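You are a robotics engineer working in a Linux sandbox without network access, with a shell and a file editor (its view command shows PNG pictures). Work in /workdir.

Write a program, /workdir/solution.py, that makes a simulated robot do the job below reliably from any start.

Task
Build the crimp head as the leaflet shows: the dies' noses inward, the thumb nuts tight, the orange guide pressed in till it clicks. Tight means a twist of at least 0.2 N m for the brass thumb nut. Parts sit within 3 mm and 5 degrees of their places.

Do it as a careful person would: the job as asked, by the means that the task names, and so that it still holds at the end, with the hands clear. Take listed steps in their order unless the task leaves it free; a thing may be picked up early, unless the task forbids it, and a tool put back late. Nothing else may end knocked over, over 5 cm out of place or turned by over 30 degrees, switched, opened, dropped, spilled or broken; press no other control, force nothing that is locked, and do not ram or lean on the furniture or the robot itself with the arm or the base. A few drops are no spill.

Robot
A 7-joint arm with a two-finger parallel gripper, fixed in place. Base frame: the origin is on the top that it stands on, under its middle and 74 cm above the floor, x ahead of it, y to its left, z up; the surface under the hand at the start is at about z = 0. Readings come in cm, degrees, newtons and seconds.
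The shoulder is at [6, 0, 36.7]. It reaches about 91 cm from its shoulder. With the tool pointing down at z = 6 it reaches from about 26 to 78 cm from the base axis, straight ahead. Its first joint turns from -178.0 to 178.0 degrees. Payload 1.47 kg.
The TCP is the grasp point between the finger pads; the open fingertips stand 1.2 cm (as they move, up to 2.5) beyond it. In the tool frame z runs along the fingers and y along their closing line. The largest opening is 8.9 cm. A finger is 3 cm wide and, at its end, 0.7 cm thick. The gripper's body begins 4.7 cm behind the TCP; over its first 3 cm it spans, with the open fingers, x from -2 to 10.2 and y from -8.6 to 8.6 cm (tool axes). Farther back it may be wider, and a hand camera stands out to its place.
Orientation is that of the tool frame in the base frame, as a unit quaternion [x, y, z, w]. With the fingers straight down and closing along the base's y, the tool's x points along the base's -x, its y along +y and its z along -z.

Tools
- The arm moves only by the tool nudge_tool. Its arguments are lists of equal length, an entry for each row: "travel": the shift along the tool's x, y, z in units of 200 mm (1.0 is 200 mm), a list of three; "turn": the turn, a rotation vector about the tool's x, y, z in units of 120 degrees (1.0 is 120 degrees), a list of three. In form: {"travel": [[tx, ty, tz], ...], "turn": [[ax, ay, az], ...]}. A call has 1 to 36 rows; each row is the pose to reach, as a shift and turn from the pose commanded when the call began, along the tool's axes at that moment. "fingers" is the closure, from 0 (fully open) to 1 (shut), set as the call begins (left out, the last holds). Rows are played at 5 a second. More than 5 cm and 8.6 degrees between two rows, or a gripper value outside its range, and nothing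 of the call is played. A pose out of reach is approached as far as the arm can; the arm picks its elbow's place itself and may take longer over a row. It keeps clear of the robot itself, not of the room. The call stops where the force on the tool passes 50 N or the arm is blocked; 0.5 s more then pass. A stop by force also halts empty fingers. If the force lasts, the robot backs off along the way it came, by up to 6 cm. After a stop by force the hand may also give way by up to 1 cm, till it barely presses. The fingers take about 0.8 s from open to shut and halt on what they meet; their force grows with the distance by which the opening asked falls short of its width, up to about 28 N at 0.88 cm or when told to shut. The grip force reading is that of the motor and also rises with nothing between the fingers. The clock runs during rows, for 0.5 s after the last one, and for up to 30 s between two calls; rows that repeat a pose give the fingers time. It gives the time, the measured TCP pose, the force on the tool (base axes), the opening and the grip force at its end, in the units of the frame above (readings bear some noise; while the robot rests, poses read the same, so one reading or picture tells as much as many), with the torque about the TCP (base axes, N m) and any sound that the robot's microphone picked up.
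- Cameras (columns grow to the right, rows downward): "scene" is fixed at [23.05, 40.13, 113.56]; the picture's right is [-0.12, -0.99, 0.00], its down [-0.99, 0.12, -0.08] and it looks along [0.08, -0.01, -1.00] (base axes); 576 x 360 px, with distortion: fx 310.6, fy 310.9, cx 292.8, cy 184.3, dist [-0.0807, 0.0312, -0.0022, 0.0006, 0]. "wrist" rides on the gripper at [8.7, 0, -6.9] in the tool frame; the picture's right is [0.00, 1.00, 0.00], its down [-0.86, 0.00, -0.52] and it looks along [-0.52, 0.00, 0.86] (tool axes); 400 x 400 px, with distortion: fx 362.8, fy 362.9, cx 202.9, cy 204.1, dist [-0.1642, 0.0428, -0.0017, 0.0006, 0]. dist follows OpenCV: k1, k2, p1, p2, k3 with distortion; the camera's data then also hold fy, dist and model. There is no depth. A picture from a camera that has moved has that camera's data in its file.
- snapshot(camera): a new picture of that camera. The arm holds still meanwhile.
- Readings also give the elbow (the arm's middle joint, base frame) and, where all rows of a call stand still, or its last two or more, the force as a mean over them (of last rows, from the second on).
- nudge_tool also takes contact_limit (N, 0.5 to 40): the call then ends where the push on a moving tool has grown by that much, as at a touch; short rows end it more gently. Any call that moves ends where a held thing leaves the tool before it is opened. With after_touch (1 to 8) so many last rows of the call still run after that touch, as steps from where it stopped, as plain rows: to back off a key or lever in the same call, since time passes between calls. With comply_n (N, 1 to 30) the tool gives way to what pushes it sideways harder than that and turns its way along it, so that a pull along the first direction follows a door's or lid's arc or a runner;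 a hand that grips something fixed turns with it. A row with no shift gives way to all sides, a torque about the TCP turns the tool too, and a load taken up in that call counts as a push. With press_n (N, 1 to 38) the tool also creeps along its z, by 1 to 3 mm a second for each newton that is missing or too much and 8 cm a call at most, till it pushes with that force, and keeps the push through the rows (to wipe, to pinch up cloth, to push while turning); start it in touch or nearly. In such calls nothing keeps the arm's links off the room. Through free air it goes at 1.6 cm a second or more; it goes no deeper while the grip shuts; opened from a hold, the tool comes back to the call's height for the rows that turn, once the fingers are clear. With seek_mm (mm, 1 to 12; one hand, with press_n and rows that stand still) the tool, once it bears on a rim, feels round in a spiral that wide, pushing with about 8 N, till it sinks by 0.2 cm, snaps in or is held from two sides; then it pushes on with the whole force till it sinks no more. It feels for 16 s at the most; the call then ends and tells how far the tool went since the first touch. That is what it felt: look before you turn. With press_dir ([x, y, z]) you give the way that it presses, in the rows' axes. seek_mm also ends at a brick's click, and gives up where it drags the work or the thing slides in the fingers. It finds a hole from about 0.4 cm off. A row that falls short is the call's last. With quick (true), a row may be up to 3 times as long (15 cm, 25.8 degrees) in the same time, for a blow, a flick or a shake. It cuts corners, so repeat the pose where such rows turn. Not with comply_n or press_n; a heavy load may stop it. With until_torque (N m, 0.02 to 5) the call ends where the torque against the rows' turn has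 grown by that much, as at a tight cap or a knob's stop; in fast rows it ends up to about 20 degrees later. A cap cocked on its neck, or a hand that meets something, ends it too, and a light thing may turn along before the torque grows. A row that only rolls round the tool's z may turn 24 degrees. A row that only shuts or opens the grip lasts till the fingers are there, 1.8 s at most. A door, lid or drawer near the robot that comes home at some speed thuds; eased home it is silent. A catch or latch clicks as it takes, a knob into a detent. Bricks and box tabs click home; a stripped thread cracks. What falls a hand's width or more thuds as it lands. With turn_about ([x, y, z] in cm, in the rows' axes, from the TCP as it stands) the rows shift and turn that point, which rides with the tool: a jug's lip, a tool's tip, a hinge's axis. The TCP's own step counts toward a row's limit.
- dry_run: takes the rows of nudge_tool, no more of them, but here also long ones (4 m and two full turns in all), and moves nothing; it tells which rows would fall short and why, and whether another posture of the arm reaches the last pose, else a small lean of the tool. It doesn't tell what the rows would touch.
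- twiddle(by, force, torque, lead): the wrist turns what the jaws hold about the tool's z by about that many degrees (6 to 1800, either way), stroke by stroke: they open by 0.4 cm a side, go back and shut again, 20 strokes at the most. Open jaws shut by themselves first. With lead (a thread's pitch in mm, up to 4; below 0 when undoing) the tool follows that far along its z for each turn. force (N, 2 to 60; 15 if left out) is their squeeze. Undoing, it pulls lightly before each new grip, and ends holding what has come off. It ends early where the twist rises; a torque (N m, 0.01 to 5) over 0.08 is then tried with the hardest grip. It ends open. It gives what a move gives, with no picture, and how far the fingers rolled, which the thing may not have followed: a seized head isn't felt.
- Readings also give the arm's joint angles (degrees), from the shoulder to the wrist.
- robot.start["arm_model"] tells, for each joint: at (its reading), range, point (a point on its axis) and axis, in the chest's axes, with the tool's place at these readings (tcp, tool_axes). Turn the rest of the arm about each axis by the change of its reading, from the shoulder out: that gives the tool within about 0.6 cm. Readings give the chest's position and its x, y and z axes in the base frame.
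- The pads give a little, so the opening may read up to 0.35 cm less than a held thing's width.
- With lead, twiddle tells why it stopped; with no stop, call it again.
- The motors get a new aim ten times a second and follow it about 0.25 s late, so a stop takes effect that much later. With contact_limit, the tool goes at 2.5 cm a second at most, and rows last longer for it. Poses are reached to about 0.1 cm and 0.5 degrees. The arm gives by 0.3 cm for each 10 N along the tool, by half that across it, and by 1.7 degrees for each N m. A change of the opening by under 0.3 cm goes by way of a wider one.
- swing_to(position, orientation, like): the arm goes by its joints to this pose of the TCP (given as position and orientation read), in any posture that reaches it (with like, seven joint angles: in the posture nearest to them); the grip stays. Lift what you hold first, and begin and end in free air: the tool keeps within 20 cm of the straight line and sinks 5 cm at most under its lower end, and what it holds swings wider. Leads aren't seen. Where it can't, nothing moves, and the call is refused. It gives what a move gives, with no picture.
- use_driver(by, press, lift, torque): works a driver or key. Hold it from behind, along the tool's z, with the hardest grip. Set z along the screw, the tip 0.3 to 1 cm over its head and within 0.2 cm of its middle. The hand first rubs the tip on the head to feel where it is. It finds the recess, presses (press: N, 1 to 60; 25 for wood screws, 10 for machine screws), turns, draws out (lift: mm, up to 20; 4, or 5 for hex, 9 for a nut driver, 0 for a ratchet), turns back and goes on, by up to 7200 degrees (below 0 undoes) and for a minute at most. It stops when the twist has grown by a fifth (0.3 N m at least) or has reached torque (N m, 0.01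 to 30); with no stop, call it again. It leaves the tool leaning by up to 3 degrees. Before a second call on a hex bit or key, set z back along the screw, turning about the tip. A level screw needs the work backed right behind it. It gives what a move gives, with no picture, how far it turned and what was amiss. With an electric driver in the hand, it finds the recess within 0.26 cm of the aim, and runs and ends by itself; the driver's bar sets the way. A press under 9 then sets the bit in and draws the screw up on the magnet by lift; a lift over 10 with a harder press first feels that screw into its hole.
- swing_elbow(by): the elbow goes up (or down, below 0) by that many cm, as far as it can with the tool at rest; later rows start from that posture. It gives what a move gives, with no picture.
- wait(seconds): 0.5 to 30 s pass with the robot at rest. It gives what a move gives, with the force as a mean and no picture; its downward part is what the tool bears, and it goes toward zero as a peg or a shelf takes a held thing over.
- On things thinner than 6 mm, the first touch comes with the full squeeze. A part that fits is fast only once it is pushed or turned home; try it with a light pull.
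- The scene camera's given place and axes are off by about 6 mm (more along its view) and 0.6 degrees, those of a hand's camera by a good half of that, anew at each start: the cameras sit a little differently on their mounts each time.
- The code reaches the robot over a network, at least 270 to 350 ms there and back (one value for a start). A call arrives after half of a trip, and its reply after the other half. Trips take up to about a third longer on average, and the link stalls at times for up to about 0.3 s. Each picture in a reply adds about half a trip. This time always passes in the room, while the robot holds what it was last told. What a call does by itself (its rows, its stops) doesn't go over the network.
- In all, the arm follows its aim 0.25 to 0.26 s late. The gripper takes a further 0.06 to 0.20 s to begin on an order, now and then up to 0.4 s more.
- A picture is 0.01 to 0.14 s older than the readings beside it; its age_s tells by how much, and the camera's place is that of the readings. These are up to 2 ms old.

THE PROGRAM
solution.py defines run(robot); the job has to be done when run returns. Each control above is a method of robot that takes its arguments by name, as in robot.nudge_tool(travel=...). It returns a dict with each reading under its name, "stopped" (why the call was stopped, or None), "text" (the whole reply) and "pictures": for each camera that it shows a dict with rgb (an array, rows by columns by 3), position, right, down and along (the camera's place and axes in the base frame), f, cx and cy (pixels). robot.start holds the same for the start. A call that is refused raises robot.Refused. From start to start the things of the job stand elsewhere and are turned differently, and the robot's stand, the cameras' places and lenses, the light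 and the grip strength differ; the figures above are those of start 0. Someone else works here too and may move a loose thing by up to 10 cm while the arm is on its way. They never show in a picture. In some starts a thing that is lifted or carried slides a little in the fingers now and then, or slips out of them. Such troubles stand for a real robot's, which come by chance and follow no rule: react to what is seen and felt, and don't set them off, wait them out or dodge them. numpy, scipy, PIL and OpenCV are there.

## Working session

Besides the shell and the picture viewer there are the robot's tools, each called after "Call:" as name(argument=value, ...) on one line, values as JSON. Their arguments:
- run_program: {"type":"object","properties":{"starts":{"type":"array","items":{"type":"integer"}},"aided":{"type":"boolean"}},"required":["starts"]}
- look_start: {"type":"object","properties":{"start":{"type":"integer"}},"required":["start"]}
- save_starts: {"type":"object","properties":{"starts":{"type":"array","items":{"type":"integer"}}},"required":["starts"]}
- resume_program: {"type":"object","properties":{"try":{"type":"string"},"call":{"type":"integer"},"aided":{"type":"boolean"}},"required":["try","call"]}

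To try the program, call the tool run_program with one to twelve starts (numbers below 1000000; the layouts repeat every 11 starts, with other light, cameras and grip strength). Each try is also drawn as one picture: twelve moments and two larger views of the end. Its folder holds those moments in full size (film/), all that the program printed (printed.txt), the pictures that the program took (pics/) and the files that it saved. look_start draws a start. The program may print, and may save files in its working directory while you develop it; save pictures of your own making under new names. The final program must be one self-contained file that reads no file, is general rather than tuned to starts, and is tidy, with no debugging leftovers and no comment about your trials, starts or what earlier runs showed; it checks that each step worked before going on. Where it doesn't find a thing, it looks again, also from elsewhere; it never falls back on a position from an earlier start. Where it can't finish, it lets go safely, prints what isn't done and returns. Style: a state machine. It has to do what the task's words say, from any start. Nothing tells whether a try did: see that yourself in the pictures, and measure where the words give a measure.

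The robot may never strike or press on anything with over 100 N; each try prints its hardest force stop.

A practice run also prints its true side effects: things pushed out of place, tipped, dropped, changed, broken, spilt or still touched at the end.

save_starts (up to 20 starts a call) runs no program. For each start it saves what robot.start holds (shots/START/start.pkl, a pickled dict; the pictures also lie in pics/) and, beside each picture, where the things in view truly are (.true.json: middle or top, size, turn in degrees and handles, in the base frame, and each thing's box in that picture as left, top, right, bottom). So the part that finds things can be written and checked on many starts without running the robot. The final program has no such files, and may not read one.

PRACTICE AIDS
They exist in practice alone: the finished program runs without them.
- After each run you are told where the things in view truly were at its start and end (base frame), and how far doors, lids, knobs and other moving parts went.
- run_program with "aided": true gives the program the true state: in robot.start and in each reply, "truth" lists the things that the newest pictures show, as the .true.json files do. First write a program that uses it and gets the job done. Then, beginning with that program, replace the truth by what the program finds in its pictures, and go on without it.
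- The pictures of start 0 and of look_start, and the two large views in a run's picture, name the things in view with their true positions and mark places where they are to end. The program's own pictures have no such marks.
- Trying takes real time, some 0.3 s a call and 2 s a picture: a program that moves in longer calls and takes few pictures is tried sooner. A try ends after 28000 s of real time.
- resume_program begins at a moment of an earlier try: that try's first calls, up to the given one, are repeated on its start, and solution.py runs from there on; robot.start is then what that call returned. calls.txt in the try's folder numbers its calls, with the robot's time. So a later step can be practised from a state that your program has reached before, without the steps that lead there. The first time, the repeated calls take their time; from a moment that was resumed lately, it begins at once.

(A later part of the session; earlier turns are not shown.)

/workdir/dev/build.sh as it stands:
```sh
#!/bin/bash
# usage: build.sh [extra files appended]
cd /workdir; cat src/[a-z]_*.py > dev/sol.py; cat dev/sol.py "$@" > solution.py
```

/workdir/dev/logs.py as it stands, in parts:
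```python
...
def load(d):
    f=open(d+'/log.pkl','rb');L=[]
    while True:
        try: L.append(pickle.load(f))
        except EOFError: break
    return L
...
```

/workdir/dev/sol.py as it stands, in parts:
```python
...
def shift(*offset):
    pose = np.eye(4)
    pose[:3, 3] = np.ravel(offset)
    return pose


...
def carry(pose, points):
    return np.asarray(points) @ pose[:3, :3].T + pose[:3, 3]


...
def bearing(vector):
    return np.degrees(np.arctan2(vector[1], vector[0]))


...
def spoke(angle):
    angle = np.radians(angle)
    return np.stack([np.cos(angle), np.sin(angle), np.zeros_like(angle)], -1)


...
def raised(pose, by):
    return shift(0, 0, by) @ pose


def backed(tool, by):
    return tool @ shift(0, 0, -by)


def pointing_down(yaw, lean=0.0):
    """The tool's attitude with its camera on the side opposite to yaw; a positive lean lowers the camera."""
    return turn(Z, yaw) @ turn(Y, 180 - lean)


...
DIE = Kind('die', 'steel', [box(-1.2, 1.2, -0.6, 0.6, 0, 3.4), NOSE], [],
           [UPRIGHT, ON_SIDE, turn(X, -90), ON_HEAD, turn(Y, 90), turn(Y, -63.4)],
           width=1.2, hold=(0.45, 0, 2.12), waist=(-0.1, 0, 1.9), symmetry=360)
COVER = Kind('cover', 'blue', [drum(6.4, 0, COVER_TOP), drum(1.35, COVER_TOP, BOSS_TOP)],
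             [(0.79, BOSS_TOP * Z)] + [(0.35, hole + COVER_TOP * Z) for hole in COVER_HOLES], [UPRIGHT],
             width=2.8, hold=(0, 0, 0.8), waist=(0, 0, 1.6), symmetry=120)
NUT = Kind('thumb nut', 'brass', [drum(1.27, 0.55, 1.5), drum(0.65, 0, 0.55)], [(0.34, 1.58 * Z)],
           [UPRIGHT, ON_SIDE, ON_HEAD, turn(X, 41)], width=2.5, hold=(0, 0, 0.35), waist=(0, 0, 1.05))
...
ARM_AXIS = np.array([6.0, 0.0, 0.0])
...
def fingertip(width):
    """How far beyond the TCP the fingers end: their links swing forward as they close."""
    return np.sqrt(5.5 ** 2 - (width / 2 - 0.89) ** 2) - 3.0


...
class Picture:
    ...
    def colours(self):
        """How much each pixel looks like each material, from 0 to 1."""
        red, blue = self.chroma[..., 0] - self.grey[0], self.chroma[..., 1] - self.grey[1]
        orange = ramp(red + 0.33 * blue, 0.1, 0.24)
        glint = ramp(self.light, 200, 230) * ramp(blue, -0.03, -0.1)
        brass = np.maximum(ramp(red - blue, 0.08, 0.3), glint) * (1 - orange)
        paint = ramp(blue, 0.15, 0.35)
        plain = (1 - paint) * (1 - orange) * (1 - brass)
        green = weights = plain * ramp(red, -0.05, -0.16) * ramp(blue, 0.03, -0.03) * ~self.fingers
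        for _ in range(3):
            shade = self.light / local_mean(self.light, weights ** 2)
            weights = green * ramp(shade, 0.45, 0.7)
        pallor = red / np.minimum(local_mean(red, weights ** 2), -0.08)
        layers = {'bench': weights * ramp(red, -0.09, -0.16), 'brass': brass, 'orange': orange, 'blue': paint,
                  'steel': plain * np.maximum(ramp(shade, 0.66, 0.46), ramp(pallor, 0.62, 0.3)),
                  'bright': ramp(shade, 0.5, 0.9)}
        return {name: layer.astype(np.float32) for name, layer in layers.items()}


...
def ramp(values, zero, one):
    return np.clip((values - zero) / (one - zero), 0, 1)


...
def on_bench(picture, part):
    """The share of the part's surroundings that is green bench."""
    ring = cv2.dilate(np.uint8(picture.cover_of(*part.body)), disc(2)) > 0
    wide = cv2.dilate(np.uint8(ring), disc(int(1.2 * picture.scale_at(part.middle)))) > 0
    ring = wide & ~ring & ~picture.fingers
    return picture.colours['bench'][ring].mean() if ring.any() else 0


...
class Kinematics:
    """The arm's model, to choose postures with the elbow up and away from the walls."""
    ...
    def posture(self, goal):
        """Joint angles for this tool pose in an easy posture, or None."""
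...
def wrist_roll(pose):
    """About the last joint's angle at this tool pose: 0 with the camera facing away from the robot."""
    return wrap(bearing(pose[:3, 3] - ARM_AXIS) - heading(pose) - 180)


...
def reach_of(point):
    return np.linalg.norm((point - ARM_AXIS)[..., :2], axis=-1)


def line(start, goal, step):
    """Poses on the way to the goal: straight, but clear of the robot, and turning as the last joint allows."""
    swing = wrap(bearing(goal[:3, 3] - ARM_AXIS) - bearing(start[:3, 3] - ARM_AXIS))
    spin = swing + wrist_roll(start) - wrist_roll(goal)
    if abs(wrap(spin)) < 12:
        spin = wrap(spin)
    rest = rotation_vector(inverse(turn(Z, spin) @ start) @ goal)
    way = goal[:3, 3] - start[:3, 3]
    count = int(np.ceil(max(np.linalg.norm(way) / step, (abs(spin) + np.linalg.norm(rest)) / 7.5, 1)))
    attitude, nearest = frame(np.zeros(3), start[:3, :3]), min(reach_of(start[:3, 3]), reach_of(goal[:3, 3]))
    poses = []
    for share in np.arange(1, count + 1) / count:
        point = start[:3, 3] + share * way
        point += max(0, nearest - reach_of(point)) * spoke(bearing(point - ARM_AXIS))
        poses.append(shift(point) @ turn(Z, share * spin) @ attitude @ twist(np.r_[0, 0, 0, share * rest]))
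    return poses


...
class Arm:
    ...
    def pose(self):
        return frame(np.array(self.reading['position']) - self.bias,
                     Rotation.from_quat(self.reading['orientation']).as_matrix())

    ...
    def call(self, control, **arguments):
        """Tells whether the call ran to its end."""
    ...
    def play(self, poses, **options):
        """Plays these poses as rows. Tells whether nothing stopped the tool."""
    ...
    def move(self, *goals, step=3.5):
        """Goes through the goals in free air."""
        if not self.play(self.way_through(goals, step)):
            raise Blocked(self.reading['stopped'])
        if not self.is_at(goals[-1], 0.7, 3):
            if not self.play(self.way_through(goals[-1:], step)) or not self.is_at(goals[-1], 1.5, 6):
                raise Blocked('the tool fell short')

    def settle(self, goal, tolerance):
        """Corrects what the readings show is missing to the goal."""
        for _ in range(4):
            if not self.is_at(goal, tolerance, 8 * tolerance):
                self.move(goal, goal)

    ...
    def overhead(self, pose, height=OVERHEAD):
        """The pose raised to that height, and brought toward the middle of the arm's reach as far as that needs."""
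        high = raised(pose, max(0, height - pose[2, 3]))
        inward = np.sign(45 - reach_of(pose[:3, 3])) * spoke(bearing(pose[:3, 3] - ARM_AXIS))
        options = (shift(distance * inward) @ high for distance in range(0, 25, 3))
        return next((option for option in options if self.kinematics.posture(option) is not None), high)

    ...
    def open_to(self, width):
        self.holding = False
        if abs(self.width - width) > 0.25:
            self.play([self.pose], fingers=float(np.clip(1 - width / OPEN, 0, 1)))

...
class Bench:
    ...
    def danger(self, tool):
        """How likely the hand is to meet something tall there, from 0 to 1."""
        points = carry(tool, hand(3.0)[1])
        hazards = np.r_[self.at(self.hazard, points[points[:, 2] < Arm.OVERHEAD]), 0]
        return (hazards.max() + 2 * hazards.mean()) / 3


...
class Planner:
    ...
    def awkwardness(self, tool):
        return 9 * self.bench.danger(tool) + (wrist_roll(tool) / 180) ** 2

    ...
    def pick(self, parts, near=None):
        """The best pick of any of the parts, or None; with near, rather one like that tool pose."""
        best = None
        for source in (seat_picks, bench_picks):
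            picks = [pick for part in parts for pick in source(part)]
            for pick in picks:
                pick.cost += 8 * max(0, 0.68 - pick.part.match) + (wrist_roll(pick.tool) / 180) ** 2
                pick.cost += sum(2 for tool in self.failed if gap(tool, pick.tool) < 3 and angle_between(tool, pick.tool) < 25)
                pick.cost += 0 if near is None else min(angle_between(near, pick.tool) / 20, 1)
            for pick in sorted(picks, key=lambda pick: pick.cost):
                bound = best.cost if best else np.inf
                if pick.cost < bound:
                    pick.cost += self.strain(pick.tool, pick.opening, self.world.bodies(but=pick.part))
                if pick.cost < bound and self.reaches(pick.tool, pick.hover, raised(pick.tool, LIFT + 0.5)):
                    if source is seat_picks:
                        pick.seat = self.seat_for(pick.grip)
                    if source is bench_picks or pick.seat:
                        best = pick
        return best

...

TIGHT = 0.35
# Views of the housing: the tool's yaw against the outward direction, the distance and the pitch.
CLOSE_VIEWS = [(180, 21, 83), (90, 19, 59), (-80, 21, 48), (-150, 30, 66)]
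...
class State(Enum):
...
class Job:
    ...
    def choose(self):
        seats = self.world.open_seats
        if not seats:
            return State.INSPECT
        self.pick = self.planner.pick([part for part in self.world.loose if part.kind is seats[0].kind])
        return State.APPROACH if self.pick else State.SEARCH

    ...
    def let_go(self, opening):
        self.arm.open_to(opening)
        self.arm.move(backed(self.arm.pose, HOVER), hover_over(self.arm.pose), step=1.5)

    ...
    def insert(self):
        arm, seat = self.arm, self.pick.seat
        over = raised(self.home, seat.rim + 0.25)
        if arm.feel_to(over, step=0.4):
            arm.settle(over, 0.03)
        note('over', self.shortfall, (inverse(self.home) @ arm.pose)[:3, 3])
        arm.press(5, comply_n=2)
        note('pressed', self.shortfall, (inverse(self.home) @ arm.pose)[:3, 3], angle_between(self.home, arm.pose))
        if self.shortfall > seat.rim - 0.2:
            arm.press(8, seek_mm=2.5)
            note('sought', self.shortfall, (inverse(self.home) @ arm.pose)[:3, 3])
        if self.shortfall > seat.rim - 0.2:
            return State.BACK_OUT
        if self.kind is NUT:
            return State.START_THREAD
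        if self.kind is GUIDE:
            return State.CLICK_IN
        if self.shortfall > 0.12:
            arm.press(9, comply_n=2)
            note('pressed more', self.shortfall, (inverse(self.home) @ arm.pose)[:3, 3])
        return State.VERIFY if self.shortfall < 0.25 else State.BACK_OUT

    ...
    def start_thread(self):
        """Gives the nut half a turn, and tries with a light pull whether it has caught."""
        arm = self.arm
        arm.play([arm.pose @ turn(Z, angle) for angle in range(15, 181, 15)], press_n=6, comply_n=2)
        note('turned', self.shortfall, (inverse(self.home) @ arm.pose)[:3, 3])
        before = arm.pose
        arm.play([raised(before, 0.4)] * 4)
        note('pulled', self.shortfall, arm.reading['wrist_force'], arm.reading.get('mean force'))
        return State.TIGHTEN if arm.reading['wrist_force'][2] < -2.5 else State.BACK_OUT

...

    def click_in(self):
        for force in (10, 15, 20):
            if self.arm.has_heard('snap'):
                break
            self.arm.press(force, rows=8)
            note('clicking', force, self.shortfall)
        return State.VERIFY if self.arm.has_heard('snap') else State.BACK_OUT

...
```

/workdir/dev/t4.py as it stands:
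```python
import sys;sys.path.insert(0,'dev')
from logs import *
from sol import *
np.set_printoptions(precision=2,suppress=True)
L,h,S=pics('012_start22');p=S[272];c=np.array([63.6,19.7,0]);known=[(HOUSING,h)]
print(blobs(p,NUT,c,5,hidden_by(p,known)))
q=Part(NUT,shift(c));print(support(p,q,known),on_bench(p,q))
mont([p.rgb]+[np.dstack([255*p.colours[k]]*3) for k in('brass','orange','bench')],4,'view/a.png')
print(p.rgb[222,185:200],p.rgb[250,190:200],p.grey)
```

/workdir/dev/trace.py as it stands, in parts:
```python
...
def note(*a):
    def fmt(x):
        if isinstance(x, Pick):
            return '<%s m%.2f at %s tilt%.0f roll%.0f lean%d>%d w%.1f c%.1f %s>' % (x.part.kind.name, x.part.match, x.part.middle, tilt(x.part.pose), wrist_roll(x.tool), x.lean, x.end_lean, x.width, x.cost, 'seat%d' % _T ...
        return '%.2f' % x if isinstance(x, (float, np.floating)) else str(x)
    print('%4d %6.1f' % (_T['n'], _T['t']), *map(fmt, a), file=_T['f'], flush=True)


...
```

Call:
resume_program(try="012_start22", call=261, aided=true)

```text
start 22: the program ran to its end; ended at 759 s after 71 calls; force stops 0; side effects: none; picture: runs/013_start22/film.png
truly, at the start (base frame, cm): brass nest bush middle [9.3, 46.9, 1.2], turned -53.0 degrees; crimp die middle [59.1, 43.0, 1.7], turned -167.0 degrees; crimp die middle [31.7, 42.3, 1.7], turned 179.0 degrees; crimp die middle [66.9, 39.5, 1.7], turned -27.0 degrees; crimp die middle [44.0, 41.6, 1.7], turned 104.0 degrees; crimp die middle [37.4, 39.6, 1.7], turned -161.0 degrees; crimp die middle [23.4, 16.9, 1.7], turned 21.0 degrees; blue head cover middle [10.1, 30.3, 1.1], turned 174.0 degrees; brass thumb nut middle [63.6, 19.7, 0.8], turned -109.0 degrees; brass thumb nut middle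 [22.1, 22.6, 0.8], turned -112.0 degrees; brass thumb nut middle [19.5, 42.7, 0.8], turned 85.0 degrees; orange sleeve guide middle [20.7, 34.2, 1.2], turned -44.0 degrees
truly, at the end (base frame, cm): blue head cover middle [35.0, 25.0, 6.8], turned -180.0 degrees; brass thumb nut middle [63.6, 19.7, 0.8], turned -109.0 degrees; brass thumb nut middle [39.5, 27.6, 7.1], turned -66.0 degrees; brass thumb nut middle [19.5, 42.7, 0.8], turned 85.0 degrees; orange sleeve guide middle [20.7, 34.2, 1.2], turned -44.0 degrees; leaflet middle [53.1, -9.7, 13.3], turned -163.0 degrees
```

```bash
cd /workdir; cut -c1-200 runs/013_start22/notes.txt
```

```text
   2  599.8 tw z 9.52 head 138.53 w 3.78 F [0.9, 0.4, -0.8] T -0.02 [(7.1, 64.0)]
   5  608.2 grip z 9.20 head -50.57 w 2.57 F [0.7, 0.3, -0.7] T 0.02 [(7.1, 64.0)]
   6  609.4 turn -80 z 9.20 head -60.51 w 2.57 F [2.5, -0.5, 0.3] T 0.01 [(7.1, 54.0)]
   7  610.7 turn -70 z 9.19 head -70.62 w 2.57 F [2.7, -1.8, -0.4] T -0.02 [(7.1, 44.0)]
   8  612.0 turn -60 z 9.19 head -80.51 w 2.57 F [5.7, -1.4, 0.2] T -0.03 [(7.1, 34.0)]
   9  613.3 turn -50 z 9.18 head -90.65 w 2.57 F [7.6, 1.2, -0.8] T 0.02 [(7.1, 24.0)]
  10  614.6 turn -40 z 9.18 head -100.55 w 2.57 F [7.0, 1.3, 0.3] T -0.02 [(7.1, 14.0)]
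  11  615.9 turn -30 z 9.18 head -110.62 w 2.57 F [7.7, 1.1, -0.7] T 0.05 [(7.1, 3.0)]
  12  617.1 turn -20 z 9.17 head -120.77 w 2.57 F [7.1, 1.3, -0.1] T 0.02 [(7.1, -7.0)]
  13  618.5 turn -16 z 9.17 head -124.46 w 2.57 F [8.9, 1.7, -2.2] T 0.05 [(7.1, -11.0)]
  14  619.6 turn -12 z 9.17 head -128.66 w 2.57 F [8.0, 1.1, -1.2] T 0.02 [(7.1, -15.0)]
  15  620.7 turn -8 z 9.17 head -132.35 w 2.57 F [10.3, 1.7, -1.2] T 0.03 [(7.1, -19.0)]
  16  621.9 turn -4 z 9.17 head -136.57 w 2.57 F [11.7, 2.7, -5.6] T 0.01 [(7.1, -23.0)]
  17  623.0 turn 0 z 9.18 head -140.74 w 2.57 F [11.3, 0.9, -5.6] T 0.05 [(7.1, -27.0)]
  18  624.2 turn 4 z 9.20 head -144.25 w 2.57 F [10.6, 2.0, -5.0] T 0.05 [(7.1, -31.0)]
  19  625.3 turn 8 z 9.20 head -148.79 w 2.57 F [12.3, 1.4, -5.6] T 0.03 [(7.1, -36.0)]
  20  626.4 turn 12 z 9.20 head -152.59 w 2.57 F [12.2, -0.8, -4.0] T 0.10 [(7.1, -40.0)]
  21  627.5 turn 16 z 9.21 head -156.68 w 2.57 F [10.0, 0.0, -4.5] T 0.08 [(7.1, -44.0)]
  22  628.7 turn 20 z 9.22 head -160.42 w 2.57 F [12.4, -1.2, -3.9] T 0.11 [(7.1, -47.0)]
  23  629.8 turn 24 z 9.23 head -164.71 w 2.57 F [9.5, -1.2, 0.0] T 0.19 [(7.1, -50.0)]
  24  630.9 turn 28 z 9.23 head -168.64 w 2.57 F [7.8, -1.8, 0.1] T 0.07 [(7.1, -53.0)]
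  25  631.9 turn 32 z 9.22 head -171.98 w 2.57 F [4.9, -2.6, 0.2] T 0.13 [(7.1, -53.0)]
  26  633.1 turn 36 z 9.22 head -176.68 w 2.57 F [1.7, -2.3, -0.1] T 0.13 [(7.1, -54.0)]
  27  634.2 turn 40 z 9.22 head 179.54 w 2.57 F [-0.2, -4.2, 0.4] T 0.03 [(7.1, -54.0)]
  28  635.3 turn 44 z 9.23 head 174.84 w 2.52 F [-1.1, -3.1, 1.9] T -0.01 [(7.1, -54.0)]
  29  636.4 turn 48 z 9.23 head 171.85 w 2.46 F [-1.4, -2.9, 2.3] T 0.10 [(7.1, -54.0)]
  30  637.6 turn 52 z 9.21 head 167.60 w 2.46 F [-1.2, -3.5, 2.3] T 0.18 [(7.1, -57.0)]
  31  638.7 turn 56 z 9.21 head 163.56 w 2.52 F [-0.4, -3.8, 2.9] T 0.28 [(7.1, -59.0)]
  32  639.8 turn 60 z 9.21 head 159.15 w 2.52 F [1.7, -4.4, 1.6] T 0.31 [(7.1, -61.0)]
  33  640.8 turn 64 z 9.22 head 155.63 w 2.55 F [2.7, -2.8, 0.4] T 0.27 [(7.1, -62.0)]
  34  641.9 turn 68 z 9.22 head 151.18 w 2.55 F [-2.4, -2.3, 1.3] T 0.20 [(7.1, -62.0)]
  35  643.0 turn 72 z 9.20 head 147.37 w 2.55 F [-2.5, -1.8, 2.7] T 0.19 [(7.1, -62.0)]
  36  644.1 turn 76 z 9.18 head 143.38 w 2.55 F [-1.8, -1.3, 3.6] T 0.12 [(7.1, -62.0)]
  43  665.9     twiddle [39.47, 27.59, 9.2] 3.79 [0.0, -0.1, -0.1] stopped: the twist at the wrist rose to the torque asked for
  43  665.9 tw 0.20 0.00 2 z 9.17 head -140.23 w 3.79 F [0.0, -0.1, -0.1] T -0.02 [(7.1, -62.0)]
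  50  685.6     twiddle [39.46, 27.56, 9.05] 3.80 [0.6, 0.6, -0.2] stopped: the twist at the wrist rose to the torque asked for
  50  685.6 tw 0.25 0.00 2 z 9.02 head -142.19 w 3.80 F [0.6, 0.6, -0.2] T -0.01 [(7.1, -64.0)]
  57  705.2     twiddle [39.4, 27.49, 9.16] 3.81 [0.1, 0.2, 0.1] stopped: the twist at the wrist rose to the torque asked for
  57  705.2 tw 0.30 1.00 2 z 9.13 head -141.93 w 3.81 F [0.1, 0.2, 0.1] T 0.00 [(7.1, -64.0)]
  64  727.1     twiddle [39.34, 27.58, 9.09] 3.79 [0.3, -0.4, -0.1] stopped: the twist at the wrist rose to the torque asked for
  64  727.1 tw 0.35 29.00 2 z 9.06 head -173.35 w 3.79 F [0.3, -0.4, -0.1] T 0.00 [(7.1, -65.0)]
  71  758.6     twiddle [39.44, 27.63, 9.03] 3.80 [-0.5, -0.1, 0.8] stopped: the twist at the wrist rose to the torque asked for
  71  758.6 tw 0.30 59.00 4 z 9.00 head 155.99 w 3.80 F [-0.5, -0.1, 0.8] T 0.01 [(7.1, -66.0)]
```

View /workdir/view/a.png

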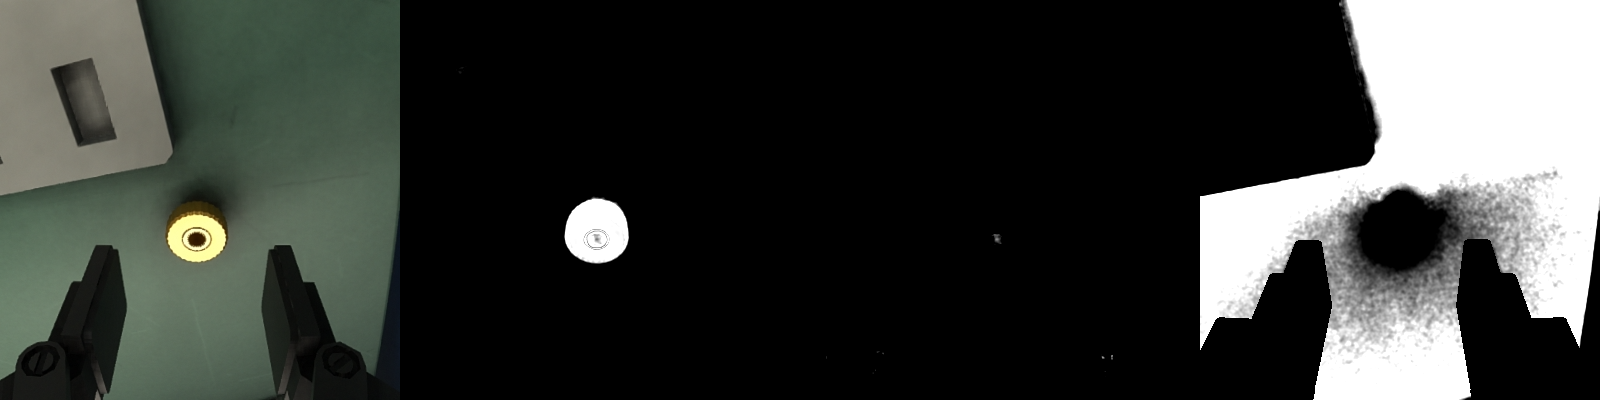

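```bash
cd /workdir && python3 - <<'E'
def sub(p,old,new):
    s=open(p).read();assert old in s,(p,old);open(p,'w').write(s.replace(old,new))
sub('src/b_picture.py',"""        layers = {'bench': weights * ramp(red, -0.09, -0.16), 'brass': brass, 'orange': orange, 'blue': paint,
                  'steel': plain * np.maximum(ramp(shade, 0.66, 0.46), ramp(pallor, 0.62, 0.3)),
                  'bright': ramp(shade, 0.5, 0.9)}""","""        layers = {'bench': weights * ramp(red, -0.09, -0.16), 'brass': brass, 'orange': orange, 'blue': paint,
                  'steel': plain * np.maximum(ramp(shade, 0.66, 0.46), ramp(pallor, 0.62, 0.3)),
                  'greenish': ramp(red, -0.04, -0.1) * (1 - paint), 'bright': ramp(shade, 0.5, 0.9)}""")
sub('src/c_parts.py',"return picture.colours['bench'][ring].mean()","return picture.colours['bench' if part.kind is DIE else 'greenish'][ring].mean()")
sub('src/d_arm.py',"inward = np.sign(45 - reach_of(pose[:3, 3])) *","inward = np.sign(45 - wrist_reach(pose)) *")
sub('src/d_arm.py',"def line(start, goal, step):","""def wrist_reach(tool):
    return reach_of(backed(tool, 23)[:3, 3])


def line(start, goal, step):""")
sub('src/f_plan.py',"return 9 * self.bench.danger(tool) + (wrist_roll(tool) / 180) ** 2","return 9 * self.bench.danger(tool) + (wrist_roll(tool) / 180) ** 2 + ramp(wrist_reach(tool), 28, 12) ** 2")
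sub('src/f_plan.py',"pick.cost += 8 * max(0, 0.68 - pick.part.match) + (wrist_roll(pick.tool) / 180) ** 2","pick.cost += 8 * max(0, 0.68 - pick.part.match)")
sub('src/g_job.py',"""        self.pick = self.planner.pick([part for part in self.world.loose if part.kind is seats[0].kind])
""","""        parts = sorted((part for part in self.world.loose if part.kind is seats[0].kind), key=lambda part: -part.match)
        self.pick = self.planner.pick(parts[:len(seats)]) or self.planner.pick(parts[len(seats):])
""")
sub('src/g_job.py',"return State.VERIFY if self.shortfall < 0.25 else State.BACK_OUT","return State.VERIFY if self.shortfall < (0.7 if self.kind is COVER else 0.3) else State.BACK_OUT")
s=open('src/g_job.py').read()
a=s.index("        before = arm.pose\n");b=s.index("    def click_in")
s=s[:a]+'''        arm.play([raised(arm.pose, 0.5)] * 4)
        note('pulled', self.shortfall, arm.reading['wrist_force'], arm.reading.get('mean force'))
        return State.TIGHTEN if arm.reading['wrist_force'][2] < -2.5 else State.BACK_OUT

    def tighten(self):
        """Runs the nut down, until the twist has twice risen to the torque asked for."""
        arm, seat = self.arm, self.pick.seat
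        height, stops, slips = max(self.shortfall, 0.5), 0, 0
        arm.open_to(NUT.width + 0.9)
        while stops < 2 and slips < 6:
            tips = carry(seat.pose, NUT.hold) + (max(height, 0) + 0.2) * Z
            tool = backed(shift(tips) @ pointing_down(bearing(tips - ARM_AXIS) + 260), fingertip(NUT.width))
            arm.move(tool)
            arm.settle(tool, 0.06)
            seated = stops or slips
            arm.call(self.robot.twiddle, by=120 if seated else 1800, lead=0 if seated else THREAD_PITCH, torque=TIGHT)
            height -= arm.reading['fingers rolled'] / 3600 * THREAD_PITCH
            why = arm.reading['stopped'] or ''
            note('twiddled', self.shortfall, height, arm.reading.get('fingers rolled'), arm.reading.get('strokes'), why)
            if 'nothing' in why:
                self.place = seat.pose[:3, 3]
                self.let_go(arm.width)
                return State.LOOK_AGAIN
            stops += 'torque asked for' in why
            slips += 'slip' in why or not why and height < -0.15
        return State.VERIFY

'''+s[b:]
s=s.replace("TIGHT = 0.35\n","TIGHT, THREAD_PITCH = 0.35, 1.0         # N m, mm\n")
open('src/g_job.py','w').write(s)
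E
dev/build.sh dev/trace.py; python3 dev/t4.py | sed -n 2p; python3 - <<'E'
import sys;sys.path.insert(0,'/workdir/dev')
from logs import *
from sol import *
L=load('/workdir/runs/012_start11');K=Kinematics(L[0][2])
for lean in (-69,-45,-30,20):
  for roll in (0,45,90):
    print(lean,roll,' | '.join(''.join('#' if K.posture(shift(6+r,0,z)@pointing_down(180-roll,lean)) is not None else '.' for r in range(25,86,4)) for z in (2.5,9,20,28)))
E
```

```text
(np.float32(0.9343771), np.float32(1.0)) 0.9429074
-69 0 ###############. | ###############. | ################ | ....############
-69 45 .####........#.. | .............##. | .####.......###. | ..#############.
-69 90 .....#####...... | ....#######..... | .##########..... | ###########.....
-45 0 ###############. | ################ | ...############# | ....############
-45 45 #####....#####.. | .......########. | .##############. | ...############.
-45 90 ....#######..... | ..#########..... | ############.... | ###########.....
-30 0 ###############. | ..#############. | ..#############. | ....###########.
-30 45 #####.########.. | ...###########.. | ..############.. | ...###########..
-30 90 ...#########.... | ############.... | ############.... | .###########....
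20 0 ##########...... | ##########...... | ##########...... | #########.......
20 45 ##########...... | ###########..... | ###########..... | ##########......
20 90 ############.... | ############.... | ############.... | .###########....
```

```bash
cd /workdir && python3 - <<'E'
def sub(p,old,new):
    s=open(p).read();assert old in s,(p,old);open(p,'w').write(s.replace(old,new))
sub('src/f_plan.py',"""        return 9 * self.bench.danger(tool) + (wrist_roll(tool) / 180) ** 2 + ramp(wrist_reach(tool), 28, 12) ** 2""",
"""        sideways = tool[:3, 2] @ spoke(bearing(tool[:3, 3] - ARM_AXIS) + 90)
        return (9 * self.bench.danger(tool) + (wrist_roll(tool) / 180) ** 2 + 4 * sideways ** 2
                + ramp(wrist_reach(tool), 28, 12) ** 2)""")
E
dev/build.sh dev/trace.py; python3 dev/t_plan.py 13 20 | cut -c1-150
```

```text
START 13
  bush      r 49 roll    0 lean   0 w2.0 cost 0.99 hz0.10 room0.9 -> seat r 39 roll   -3 hz0.00 maxhz0.10 feet 4.2 4.2 4.2 n8 t 0.2 0.0 0.0
  die       r 45 roll  -13 lean   0 w1.2 cost 1.54 hz0.17 room1.5 -> seat r 41 roll   63 hz0.00 maxhz0.17 feet 4.2 6.4 6.4 n10 t 0.1 0.0 0.1
  die       r 71 roll  140 lean  10 w1.2 cost 3.14 hz0.03 room2.3 -> park r 59 roll    0 hz0.00 maxhz0.03 feet 4.2 4.2 4.2 n17 t 0.4 0.4 0.1
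  die       r 74 roll -145 lean  20 w3.6 cost 4.07 hz0.03 room3.1 -> park r 58 roll    0 hz0.00 maxhz0.04 feet 4.2 4.2 4.2 n23 t 0.4 0.2 0.1
  cover     r 15 roll    0 lean  15 w2.8 cost 1.15 hz0.00 room2.8 -> seat r 40 roll   10 hz0.00 maxhz0.00 feet 4.4 8.5 8.2 n14 t 1.2 0.0 0.1
  thumb nut r 37 roll   75 lean   0 w2.5 cost 1.88 hz0.19 room9.0 -> seat r 39 roll  -88 hz0.00 maxhz0.19 feet 4.4 9.2 8.2 n18 t 0.6 0.0 0.1
  thumb nut r 78 roll  150 lean  30 w2.5 cost 5.69 hz0.13 room9.0 -> park r 53 roll   30 hz0.00 maxhz0.13 feet 4.2 4.2 4.2 n18 t 5.3 0.7 0.1
START 20
  bush      r 44 roll  -75 lean   0 w2.0 cost 2.26 hz0.19 room0.7 -> seat r 42 roll    2 hz0.00 maxhz0.18 feet 4.1 7.1 4.1 n10 t 0.7 0.0 0.1
  die       r 61 roll  -14 lean   0 w1.2 cost 2.30 hz0.26 room9.0 -> seat r 45 roll  -22 hz0.00 maxhz0.26 feet 4.1 4.9 4.9 n11 t 0.3 0.0 0.0
  die       r 73 roll  -24 lean -20 w1.2 cost 2.76 hz0.02 room1.5 -> park r 57 roll    0 hz0.00 maxhz0.02 feet 4.1 4.1 4.1 n11 t 0.7 0.2 0.0
  die       r 37 roll  -93 lean   0 w1.2 cost 3.36 hz0.26 room0.6 -> seat r 45 roll   34 hz0.00 maxhz0.26 feet 4.1 7.9 6.4 n17 t 0.7 0.0 0.1
  die       r 76 roll -164 lean  15 w1.2 cost 3.41 hz0.02 room4.3 -> park r 58 roll  -30 hz0.00 maxhz0.02 feet 4.1 4.1 4.1 n21 t 0.4 0.3 0.1
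  die       r 27 roll   16 lean   0 w1.2 cost 3.53 hz0.39 room2.8 -> seat r 42 roll  -88 hz0.00 maxhz0.39 feet 4.1 7.9 7.9 n15 t 0.2 0.0 0.1
  cover     r 32 roll    0 lean   0 w2.8 cost 0.00 hz0.00 room4.5 -> seat r 42 roll  -10 hz0.00 maxhz0.00 feet 4.4 8.4 8.2 n14 t 0.1 0.0 0.1
  thumb nut r 48 roll  -75 lean   0 w2.5 cost 1.22 hz0.12 room1.6 -> seat r 47 roll  -87 hz0.00 maxhz0.11 feet 4.6 8.2 8.2 n9 t 0.7 0.0 0.1
  thumb nut r 79 roll  150 lean  25 w2.5 cost 4.62 hz0.05 room9.0 -> park r 54 roll   -0 hz0.01 maxhz0.16 feet 4.1 4.1 4.1 n19 t 6.4 0.7 0.1
```

Call:
run_program(starts=[11,100,101,102,103,104,105,106,107,108,109], aided=true)

```text
start 11: the program ran to its end; ended at 892 s after 446 calls; force stops 0; side effects: none; picture: runs/014_start11/film.png
truly, at the start (base frame, cm): brass nest bush middle [9.2, 46.9, 1.2], turned -53.0 degrees; crimp die middle [59.1, 43.0, 1.7], turned -167.0 degrees; crimp die middle [31.7, 42.3, 1.7], turned 179.0 degrees; crimp die middle [66.9, 39.5, 1.7], turned -27.0 degrees; crimp die middle [44.0, 41.6, 1.7], turned 104.0 degrees; crimp die middle [37.4, 39.6, 1.7], turned -161.0 degrees; crimp die middle [23.4, 16.9, 1.7], turned 21.0 degrees; blue head cover middle [10.1, 30.3, 1.1], turned 174.0 degrees; brass thumb nut middle [63.6, 19.7, 0.8], turned -109.0 degrees; brass thumb nut middle [22.1, 22.6, 0.8], turned -112.0 degrees; brass thumb nut middle [19.5, 42.7, 0.8], turned 86.0 degrees; orange sleeve guide middle [20.7, 34.2, 1.2], turned -44.0 degrees
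truly, at the end (base frame, cm): brass nest bush middle [35.0, 25.0, 3.4], turned -101.0 degrees; crimp die middle [33.8, 23.0, 3.9], turned -120.0 degrees; crimp die middle [28.8, 39.3, 1.8], turned -27.0 degrees; crimp die middle [37.4, 25.0, 3.9], turned 0.0 degrees; crimp die middle [36.2, 27.1, 3.9], turned 60.0 degrees; crimp die middle [30.9, 35.4, 0.6], turned -53.0 degrees; crimp die middle [23.4, 16.9, 1.7], turned 21.0 degrees; blue head cover middle [10.1, 30.3, 1.1], turned 174.0 degrees; brass thumb nut middle [63.6, 19.7, 0.8], turned -109.0 degrees; brass thumb nut middle [22.1, 22.6, 0.8], turned -112.0 degrees; brass thumb nut middle [19.5, 42.7, 0.8], turned 86.0 degrees; orange sleeve guide middle [20.7, 34.2, 1.2], turned -44.0 degrees
Not done: 3 x die, 1 x cover, 3 x thumb nut, 1 x guide
calls 446 time 891.4

start 100: the program ran to its end; ended at 646 s after 307 calls; force stops 0; side effects: none; picture: runs/014_start100/film.png
truly, at the start (base frame, cm): crimp die middle [54.4, 19.6, 1.7], turned 115.0 degrees; crimp die middle [54.4, 11.1, 1.7], turned -175.0 degrees; crimp die middle [73.6, -14.5, 1.7], turned -143.0 degrees; crimp die middle [61.8, -14.8, 1.7], turned 60.0 degrees; crimp die middle [73.7, 10.3, 1.7], turned -63.0 degrees; crimp die middle [48.9, 18.4, 1.7], turned -11.0 degrees; blue head cover middle [24.3, -0.4, 1.1], turned 166.0 degrees; brass thumb nut middle [55.2, -6.6, 0.8], turned 125.0 degrees; brass thumb nut middle [51.7, -1.4, 0.8], turned -38.0 degrees; brass thumb nut middle [41.7, 15.1, 0.8], turned 97.0 degrees; orange sleeve guide middle [46.7, 10.6, 1.2], turned 37.0 degrees
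truly, at the end (base frame, cm): crimp die middle [54.4, 19.6, 1.7], turned 115.0 degrees; crimp die middle [73.6, -14.5, 1.7], turned -143.0 degrees; crimp die middle [61.8, -14.8, 1.7], turned 60.0 degrees; crimp die middle [73.7, 10.3, 1.7], turned -63.0 degrees; crimp die middle [42.4, 0.0, 3.9], turned 0.0 degrees; blue head cover middle [24.3, -0.4, 1.1], turned 166.0 degrees; brass thumb nut middle [55.2, -6.6, 0.8], turned 125.0 degrees; brass thumb nut middle [51.7, -1.4, 0.8], turned -38.0 degrees; brass thumb nut middle [41.7, 15.1, 0.8], turned 97.0 degrees; orange sleeve guide middle [46.7, 10.6, 1.2], turned 37.0 degrees
Not done: 4 x die, 1 x cover, 3 x thumb nut, 1 x guide
calls 307 time 645.8

start 101: the program ran to its end; ended at 803 s after 398 calls; force stops 0; side effects: none; picture: runs/014_start101/film.png
truly, at the start (base frame, cm): brass nest bush middle [54.5, -4.4, 1.2], turned 55.0 degrees; crimp die middle [51.1, 17.5, 1.7], turned -94.0 degrees; crimp die middle [78.2, 13.5, 1.7], turned -114.0 degrees; crimp die middle [44.8, 17.0, 1.7], turned 4.0 degrees; crimp die middle [74.1, 19.4, 1.7], turned 57.0 degrees; crimp die middle [36.5, 17.4, 1.7], turned -129.0 degrees; crimp die middle [49.6, -5.7, 1.7], turned 6.0 degrees; blue head cover middle [20.2, 5.3, 1.1], turned -157.0 degrees; brass thumb nut middle [78.7, 24.6, 0.8], turned 89.0 degrees; brass thumb nut middle [43.8, -6.9, 0.8], turned 81.0 degrees; brass thumb nut middle [33.0, 25.0, 0.8], turned -135.0 degrees; orange sleeve guide middle [35.5, 0.7, 1.2], turned 161.0 degrees; leaflet middle [40.2, -26.0, 13.3], turned -164.0 degrees
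truly, at the end (base frame, cm): brass nest bush middle [44.9, 5.0, 3.4], turned 55.0 degrees; crimp die middle [46.1, 7.1, 3.9], turned 60.0 degrees; crimp die middle [62.1, -0.3, 1.7], turned 160.0 degrees; crimp die middle [47.3, 5.0, 3.9], turned 0.0 degrees; crimp die middle [43.7, 2.9, 3.9], turned -120.0 degrees; crimp die middle [42.5, 5.0, 3.9], turned 180.0 degrees; crimp die middle [46.1, 2.9, 3.9], turned -60.0 degrees; blue head cover middle [20.2, 5.3, 1.1], turned -157.0 degrees; brass thumb nut middle [78.7, 24.6, 0.8], turned 89.0 degrees; brass thumb nut middle [43.8, -6.9, 0.8], turned 81.0 degrees; brass thumb nut middle [33.0, 25.0, 0.8], turned -135.0 degrees; orange sleeve guide middle [35.5, 0.7, 1.2], turned 161.0 degrees; leaflet middle [40.2, -26.0, 13.3], turned -164.0 degrees
Not done: 1 x die, 1 x cover, 3 x thumb nut, 1 x guide
calls 398 time 803.3

start 102: the program ran to its end; ended at 583 s after 264 calls; force stops 0; side effects: none; picture: runs/014_start102/film.png
truly, at the start (base frame, cm): brass nest bush middle [32.5, 49.1, 1.2], turned -79.0 degrees; crimp die middle [45.0, 59.1, 1.7], turned -13.0 degrees; crimp die middle [22.8, 41.3, 1.7], turned 2.0 degrees; crimp die middle [52.8, 57.9, 1.7], turned -121.0 degrees; crimp die middle [37.4, 39.2, 1.7], turned 69.0 degrees; crimp die middle [46.9, 64.1, 1.7], turned 65.0 degrees; crimp die middle [59.8, 34.1, 1.7], turned 94.0 degrees; blue head cover middle [23.4, 5.3, 1.1], turned -82.0 degrees; brass thumb nut middle [27.1, 44.3, 0.8], turned -21.0 degrees; brass thumb nut middle [52.3, 35.2, 0.8], turned -61.0 degrees; brass thumb nut middle [37.8, 51.2, 0.8], turned -3.0 degrees; orange sleeve guide middle [21.4, 22.0, 1.2], turned -29.0 degrees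; leaflet middle [64.9, 17.0, 13.3], turned -142.0 degrees
truly, at the end (base frame, cm): brass nest bush middle [35.3, 28.2, 3.4], turned -80.0 degrees; crimp die middle [45.0, 59.1, 1.7], turned -13.0 degrees; crimp die middle [22.8, 41.3, 1.7], turned 2.0 degrees; crimp die middle [52.8, 57.9, 1.7], turned -121.0 degrees; crimp die middle [37.4, 39.2, 1.7], turned 69.0 degrees; crimp die middle [46.9, 64.1, 1.7], turned 65.0 degrees; crimp die middle [59.8, 34.1, 1.7], turned 94.0 degrees; blue head cover middle [23.4, 5.3, 1.1], turned -82.0 degrees; brass thumb nut middle [27.1, 44.3, 0.8], turned -21.0 degrees; brass thumb nut middle [52.3, 35.2, 0.8], turned -61.0 degrees; brass thumb nut middle [37.8, 51.2, 0.8], turned -3.0 degrees; orange sleeve guide middle [21.4, 22.0, 1.2], turned -29.0 degrees; leaflet middle [64.9, 17.0, 13.3], turned -142.0 degrees
Not done: 6 x die, 1 x cover, 3 x thumb nut, 1 x guide
calls 264 time 582.8

start 103: the program ran to its end; ended at 1481 s after 671 calls; force stops 0; side effects: none; picture: runs/014_start103/film.png
truly, at the start (base frame, cm): brass nest bush middle [32.2, 3.5, 1.2], turned -92.0 degrees; crimp die middle [59.5, 28.7, 1.7], turned 108.0 degrees; crimp die middle [76.9, 30.3, 1.7], turned 10.0 degrees; crimp die middle [42.4, -3.1, 1.7], turned 134.0 degrees; crimp die middle [77.8, 11.9, 1.7], turned -149.0 degrees; crimp die middle [71.0, 1.1, 1.7], turned -5.0 degrees; crimp die middle [64.5, -4.9, 1.7], turned 108.0 degrees; blue head cover middle [20.8, 12.1, 1.1], turned 175.0 degrees; brass thumb nut middle [60.9, 5.4, 0.8], turned -103.0 degrees; brass thumb nut middle [71.6, 26.5, 0.8], turned 64.0 degrees; brass thumb nut middle [50.4, 25.1, 0.8], turned 122.0 degrees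; orange sleeve guide middle [32.0, 18.3, 1.2], turned -175.0 degrees; leaflet middle [32.5, -19.8, 13.3], turned -172.0 degrees
truly, at the end (base frame, cm): blue head cover middle [44.8, 10.0, 6.8], turned -180.0 degrees; brass thumb nut middle [69.0, -5.0, 0.8], turned -115.0 degrees; brass thumb nut middle [49.4, 12.6, 7.3], turned -44.0 degrees; brass thumb nut middle [44.9, 4.8, 7.3], turned -107.0 degrees; orange sleeve guide middle [32.0, 18.3, 1.2], turned -175.0 degrees; leaflet middle [32.3, -21.0, 13.3], turned -174.0 degrees
Not done: 3 x thumb nut, 1 x guide
calls 671 time 1481.0

start 104: the program ran to its end; ended at 214 s after 78 calls; force stops 0; side effects: none; picture: runs/014_start104/film.png
truly, at the start (base frame, cm): brass nest bush middle [48.9, 31.4, 1.2], turned 144.0 degrees; crimp die middle [54.7, 12.0, 1.7], turned 78.0 degrees; crimp die middle [43.8, 33.5, 1.7], turned 15.0 degrees; crimp die middle [26.9, 24.5, 1.7], turned 144.0 degrees; crimp die middle [41.9, 38.5, 1.7], turned -3.0 degrees; crimp die middle [56.8, 35.1, 1.7], turned 64.0 degrees; crimp die middle [30.0, 9.9, 1.7], turned 169.0 degrees; blue head cover middle [19.0, 9.7, 1.1], turned -179.0 degrees; brass thumb nut middle [33.1, 40.0, 0.8], turned 164.0 degrees; brass thumb nut middle [71.1, 39.3, 0.8], turned -61.0 degrees; brass thumb nut middle [73.5, 33.0, 0.8], turned -60.0 degrees; orange sleeve guide middle [30.2, 33.8, 1.2], turned -136.0 degrees; leaflet middle [49.7, -4.5, 13.3], turned -175.0 degrees
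truly, at the end (base frame, cm): brass nest bush middle [40.0, 20.0, 3.4], turned 173.0 degrees; crimp die middle [43.7, 33.3, 1.7], turned 16.0 degrees; crimp die middle [26.9, 24.5, 1.7], turned 144.0 degrees; crimp die middle [41.9, 38.5, 1.7], turned -3.0 degrees; crimp die middle [56.8, 35.1, 1.7], turned 64.0 degrees; crimp die middle [30.0, 9.9, 1.7], turned 169.0 degrees; blue head cover middle [19.0, 9.7, 1.1], turned -179.0 degrees; brass thumb nut middle [33.1, 40.0, 0.8], turned 164.0 degrees; brass thumb nut middle [71.1, 39.3, 0.8], turned -61.0 degrees; brass thumb nut middle [73.5, 33.0, 0.8], turned -60.0 degrees; orange sleeve guide middle [30.2, 33.8, 1.2], turned -136.0 degrees; leaflet middle [49.7, -4.5, 13.3], turned -175.0 degrees
Not done: 6 x die, 1 x cover, 3 x thumb nut, 1 x guide
calls 78 time 213.9

start 105: the program ran to its end; ended at 1473 s after 605 calls; force stops 0; side effects: none; picture: runs/014_start105/film.png
truly, at the start (base frame, cm): brass nest bush middle [33.7, 30.8, 1.2], turned -87.0 degrees; crimp die middle [60.3, 27.7, 1.7], turned 61.0 degrees; crimp die middle [65.9, 26.2, 1.7], turned -179.0 degrees; crimp die middle [52.3, 23.7, 1.7], turned 76.0 degrees; crimp die middle [36.3, -6.3, 1.7], turned 65.0 degrees; crimp die middle [39.6, 21.8, 1.7], turned 35.0 degrees; crimp die middle [32.8, 20.1, 1.7], turned 173.0 degrees; blue head cover middle [21.5, 8.4, 1.1], turned -167.0 degrees; brass thumb nut middle [42.7, -7.2, 0.8], turned 102.0 degrees; brass thumb nut middle [21.3, 29.0, 0.8], turned -133.0 degrees; brass thumb nut middle [61.3, -2.3, 0.8], turned 91.0 degrees; orange sleeve guide middle [45.2, 22.7, 1.2], turned -83.0 degrees
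truly, at the end (base frame, cm): crimp die middle [38.8, 12.1, 3.9], turned 120.0 degrees; blue head cover middle [40.0, 9.9, 6.8], turned 180.0 degrees; brass thumb nut middle [37.1, -3.1, 0.8], turned -82.0 degrees; brass thumb nut middle [35.5, 12.6, 7.1], turned 174.0 degrees; brass thumb nut middle [40.0, 4.8, 7.3], turned 79.0 degrees; orange sleeve guide middle [45.2, 22.7, 1.2], turned -83.0 degrees; leaflet middle [40.8, -22.1, 13.3], turned -175.0 degrees
Not done: 2 x thumb nut, 1 x guide
calls 605 time 1472.7

start 106: the program ran to its end; ended at 954 s after 423 calls; force stops 0; side effects: none; picture: runs/014_start106/film.png
truly, at the start (base frame, cm): brass nest bush middle [37.0, 31.8, 1.2], turned 148.0 degrees; crimp die middle [45.4, 40.1, 1.7], turned -169.0 degrees; crimp die middle [25.5, 30.6, 1.7], turned -79.0 degrees; crimp die middle [62.3, 33.5, 1.7], turned -107.0 degrees; crimp die middle [44.3, 5.1, 1.7], turned 81.0 degrees; crimp die middle [63.4, 41.6, 1.7], turned 43.0 degrees; crimp die middle [60.5, 6.3, 1.7], turned 140.0 degrees; blue head cover middle [10.3, 28.8, 1.1], turned -144.0 degrees; brass thumb nut middle [56.6, 35.7, 0.8], turned 98.0 degrees; brass thumb nut middle [53.3, 41.7, 0.8], turned -28.0 degrees; brass thumb nut middle [69.2, 37.4, 0.8], turned -100.0 degrees; orange sleeve guide middle [47.3, 17.9, 1.2], turned -131.0 degrees; leaflet middle [40.5, -9.4, 13.3], turned 176.0 degrees
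truly, at the end (base frame, cm): crimp die middle [32.6, 20.0, 3.9], turned -180.0 degrees; crimp die middle [33.8, 17.9, 3.9], turned -120.0 degrees; crimp die middle [36.2, 22.0, 3.9], turned 60.0 degrees; crimp die middle [37.4, 20.0, 3.9], turned 0.0 degrees; crimp die middle [63.4, 41.6, 1.7], turned 43.0 degrees; crimp die middle [36.2, 17.9, 3.9], turned -60.0 degrees; blue head cover middle [10.3, 28.8, 1.1], turned -144.0 degrees; brass thumb nut middle [56.6, 35.7, 0.8], turned 98.0 degrees; brass thumb nut middle [53.3, 41.7, 0.8], turned -28.0 degrees; brass thumb nut middle [69.2, 37.4, 0.8], turned -100.0 degrees
Not done: 1 x die, 1 x cover, 3 x thumb nut, 1 x guide
calls 423 time 954.3

start 107: the program ran to its end; ended at 567 s after 210 calls; force stops 0; side effects: none; picture: runs/014_start107/film.png
truly, at the start (base frame, cm): brass nest bush middle [33.0, 34.5, 1.2], turned 119.0 degrees; crimp die middle [57.2, 42.1, 1.7], turned -9.0 degrees; crimp die middle [32.6, 42.0, 1.7], turned 150.0 degrees; crimp die middle [24.7, 30.9, 1.7], turned 75.0 degrees; crimp die middle [47.3, 22.9, 1.7], turned -8.0 degrees; crimp die middle [54.0, 32.7, 1.7], turned -50.0 degrees; crimp die middle [53.9, 21.4, 1.7], turned 177.0 degrees; blue head cover middle [26.8, 2.6, 1.1], turned 42.0 degrees; brass thumb nut middle [52.9, 52.8, 0.8], turned -44.0 degrees; brass thumb nut middle [27.7, 37.2, 0.8], turned -55.0 degrees; brass thumb nut middle [16.3, 19.6, 0.8], turned -116.0 degrees; orange sleeve guide middle [18.2, 11.7, 1.2], turned -46.0 degrees
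truly, at the end (base frame, cm): brass nest bush middle [51.3, 15.1, 1.0], turned 108.0 degrees; crimp die middle [57.2, 42.1, 1.7], turned -9.0 degrees; crimp die middle [32.6, 42.0, 1.7], turned 150.0 degrees; crimp die middle [24.7, 30.9, 1.7], turned 75.0 degrees; crimp die middle [47.3, 22.9, 1.7], turned -8.0 degrees; crimp die middle [54.0, 32.7, 1.7], turned -50.0 degrees; crimp die middle [53.9, 21.4, 1.7], turned 177.0 degrees; blue head cover middle [26.8, 2.6, 1.1], turned 42.0 degrees; brass thumb nut middle [52.9, 52.8, 0.8], turned -44.0 degrees; brass thumb nut middle [27.7, 37.2, 0.8], turned -55.0 degrees; brass thumb nut middle [16.3, 19.6, 0.8], turned -116.0 degrees; orange sleeve guide middle [17.9, 11.7, 1.2], turned -44.0 degrees; leaflet middle [55.4, -4.2, 13.3], turned -144.0 degrees
Not done: 1 x bush, 6 x die, 1 x cover, 3 x thumb nut, 1 x guide
calls 210 time 566.4

start 108: the program ran to its end; ended at 620 s after 272 calls; force stops 0; side effects: none; picture: runs/014_start108/film.png
truly, at the start (base frame, cm): brass nest bush middle [47.5, 14.3, 1.2], turned 13.0 degrees; crimp die middle [73.4, 34.7, 1.7], turned -169.0 degrees; crimp die middle [40.4, 14.9, 1.7], turned 118.0 degrees; crimp die middle [46.4, 34.6, 1.7], turned -102.0 degrees; crimp die middle [46.8, 44.5, 1.7], turned 60.0 degrees; crimp die middle [67.9, 39.0, 1.7], turned -123.0 degrees; crimp die middle [28.8, 15.9, 1.7], turned -161.0 degrees; blue head cover middle [15.3, 30.6, 1.1], turned -153.0 degrees; brass thumb nut middle [51.8, 14.5, 0.8], turned 84.0 degrees; brass thumb nut middle [70.1, 44.7, 0.8], turned 48.0 degrees; brass thumb nut middle [38.1, 42.5, 0.8], turned -137.0 degrees; orange sleeve guide middle [2.8, 28.9,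 1.2], turned -98.0 degrees
truly, at the end (base frame, cm): brass nest bush middle [40.0, 25.0, 3.4], turned -32.0 degrees; crimp die middle [73.4, 34.7, 1.7], turned -169.0 degrees; crimp die middle [40.4, 14.9, 1.7], turned 118.0 degrees; crimp die middle [46.4, 34.6, 1.7], turned -102.0 degrees; crimp die middle [46.8, 44.5, 1.7], turned 60.0 degrees; crimp die middle [67.9, 39.0, 1.7], turned -123.0 degrees; blue head cover middle [15.3, 30.6, 1.1], turned -153.0 degrees; brass thumb nut middle [51.8, 14.5, 0.8], turned 84.0 degrees; brass thumb nut middle [70.1, 44.7, 0.8], turned 48.0 degrees; brass thumb nut middle [38.1, 42.5, 0.8], turned -137.0 degrees; orange sleeve guide middle [2.8, 28.9, 1.2], turned -98.0 degrees; leaflet middle [44.1, -0.6, 13.3], turned 174.0 degrees
Not done: 6 x die, 1 x cover, 3 x thumb nut, 1 x guide
calls 272 time 620.0

start 109: the program ran to its end; ended at 549 s after 236 calls; force stops 0; side effects: none; picture: runs/014_start109/film.png
truly, at the start (base frame, cm): brass nest bush middle [52.5, 9.6, 1.2], turned -99.0 degrees; crimp die middle [37.7, 37.2, 1.7], turned 106.0 degrees; crimp die middle [72.5, 7.4, 1.7], turned 28.0 degrees; crimp die middle [24.2, 23.6, 1.7], turned -139.0 degrees; crimp die middle [46.2, 39.6, 1.7], turned 1.0 degrees; crimp die middle [39.9, 4.9, 1.7], turned 6.0 degrees; crimp die middle [48.7, 6.2, 1.7], turned 4.0 degrees; blue head cover middle [19.1, 12.2, 1.1], turned -165.0 degrees; brass thumb nut middle [47.2, 33.6, 0.8], turned -39.0 degrees; brass thumb nut middle [32.5, 11.0, 0.8], turned 75.0 degrees; brass thumb nut middle [28.4, 36.1, 0.8], turned -59.0 degrees; orange sleeve guide middle [38.8, 29.3, 1.2], turned 73.0 degrees
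truly, at the end (base frame, cm): brass nest bush middle [40.0, 20.0, 3.4], turned -99.0 degrees; crimp die middle [25.2, 27.1, 0.6], turned -35.0 degrees; crimp die middle [41.2, 17.9, 3.9], turned -60.0 degrees; crimp die middle [38.8, 17.9, 3.9], turned -120.0 degrees; crimp die middle [41.2, 22.1, 3.9], turned 60.0 degrees; crimp die middle [37.6, 20.0, 3.9], turned -180.0 degrees; crimp die middle [42.4, 20.0, 3.9], turned 0.0 degrees; blue head cover middle [19.1, 12.2, 1.1], turned -165.0 degrees; brass thumb nut middle [47.2, 33.6, 0.8], turned -39.0 degrees; brass thumb nut middle [32.5, 11.0, 0.8], turned 75.0 degrees; brass thumb nut middle [28.4, 36.1, 0.8], turned -59.0 degrees; orange sleeve guide middle [38.8, 29.3, 1.2], turned 73.0 degrees
truly, parts that move: top tool cabinet drawer slides from 0 (shut) to 375 (open) mm: 0 at the start, 0 to 0 on the way, 0 at the end; second tool cabinet drawer slides from 0 (shut) to 375 (open) mm: 0 at the start, 0 to 0 on the way, 0 at the end
Not done: 1 x die, 1 x cover, 3 x thumb nut, 1 x guide
calls 236 time 548.5
```

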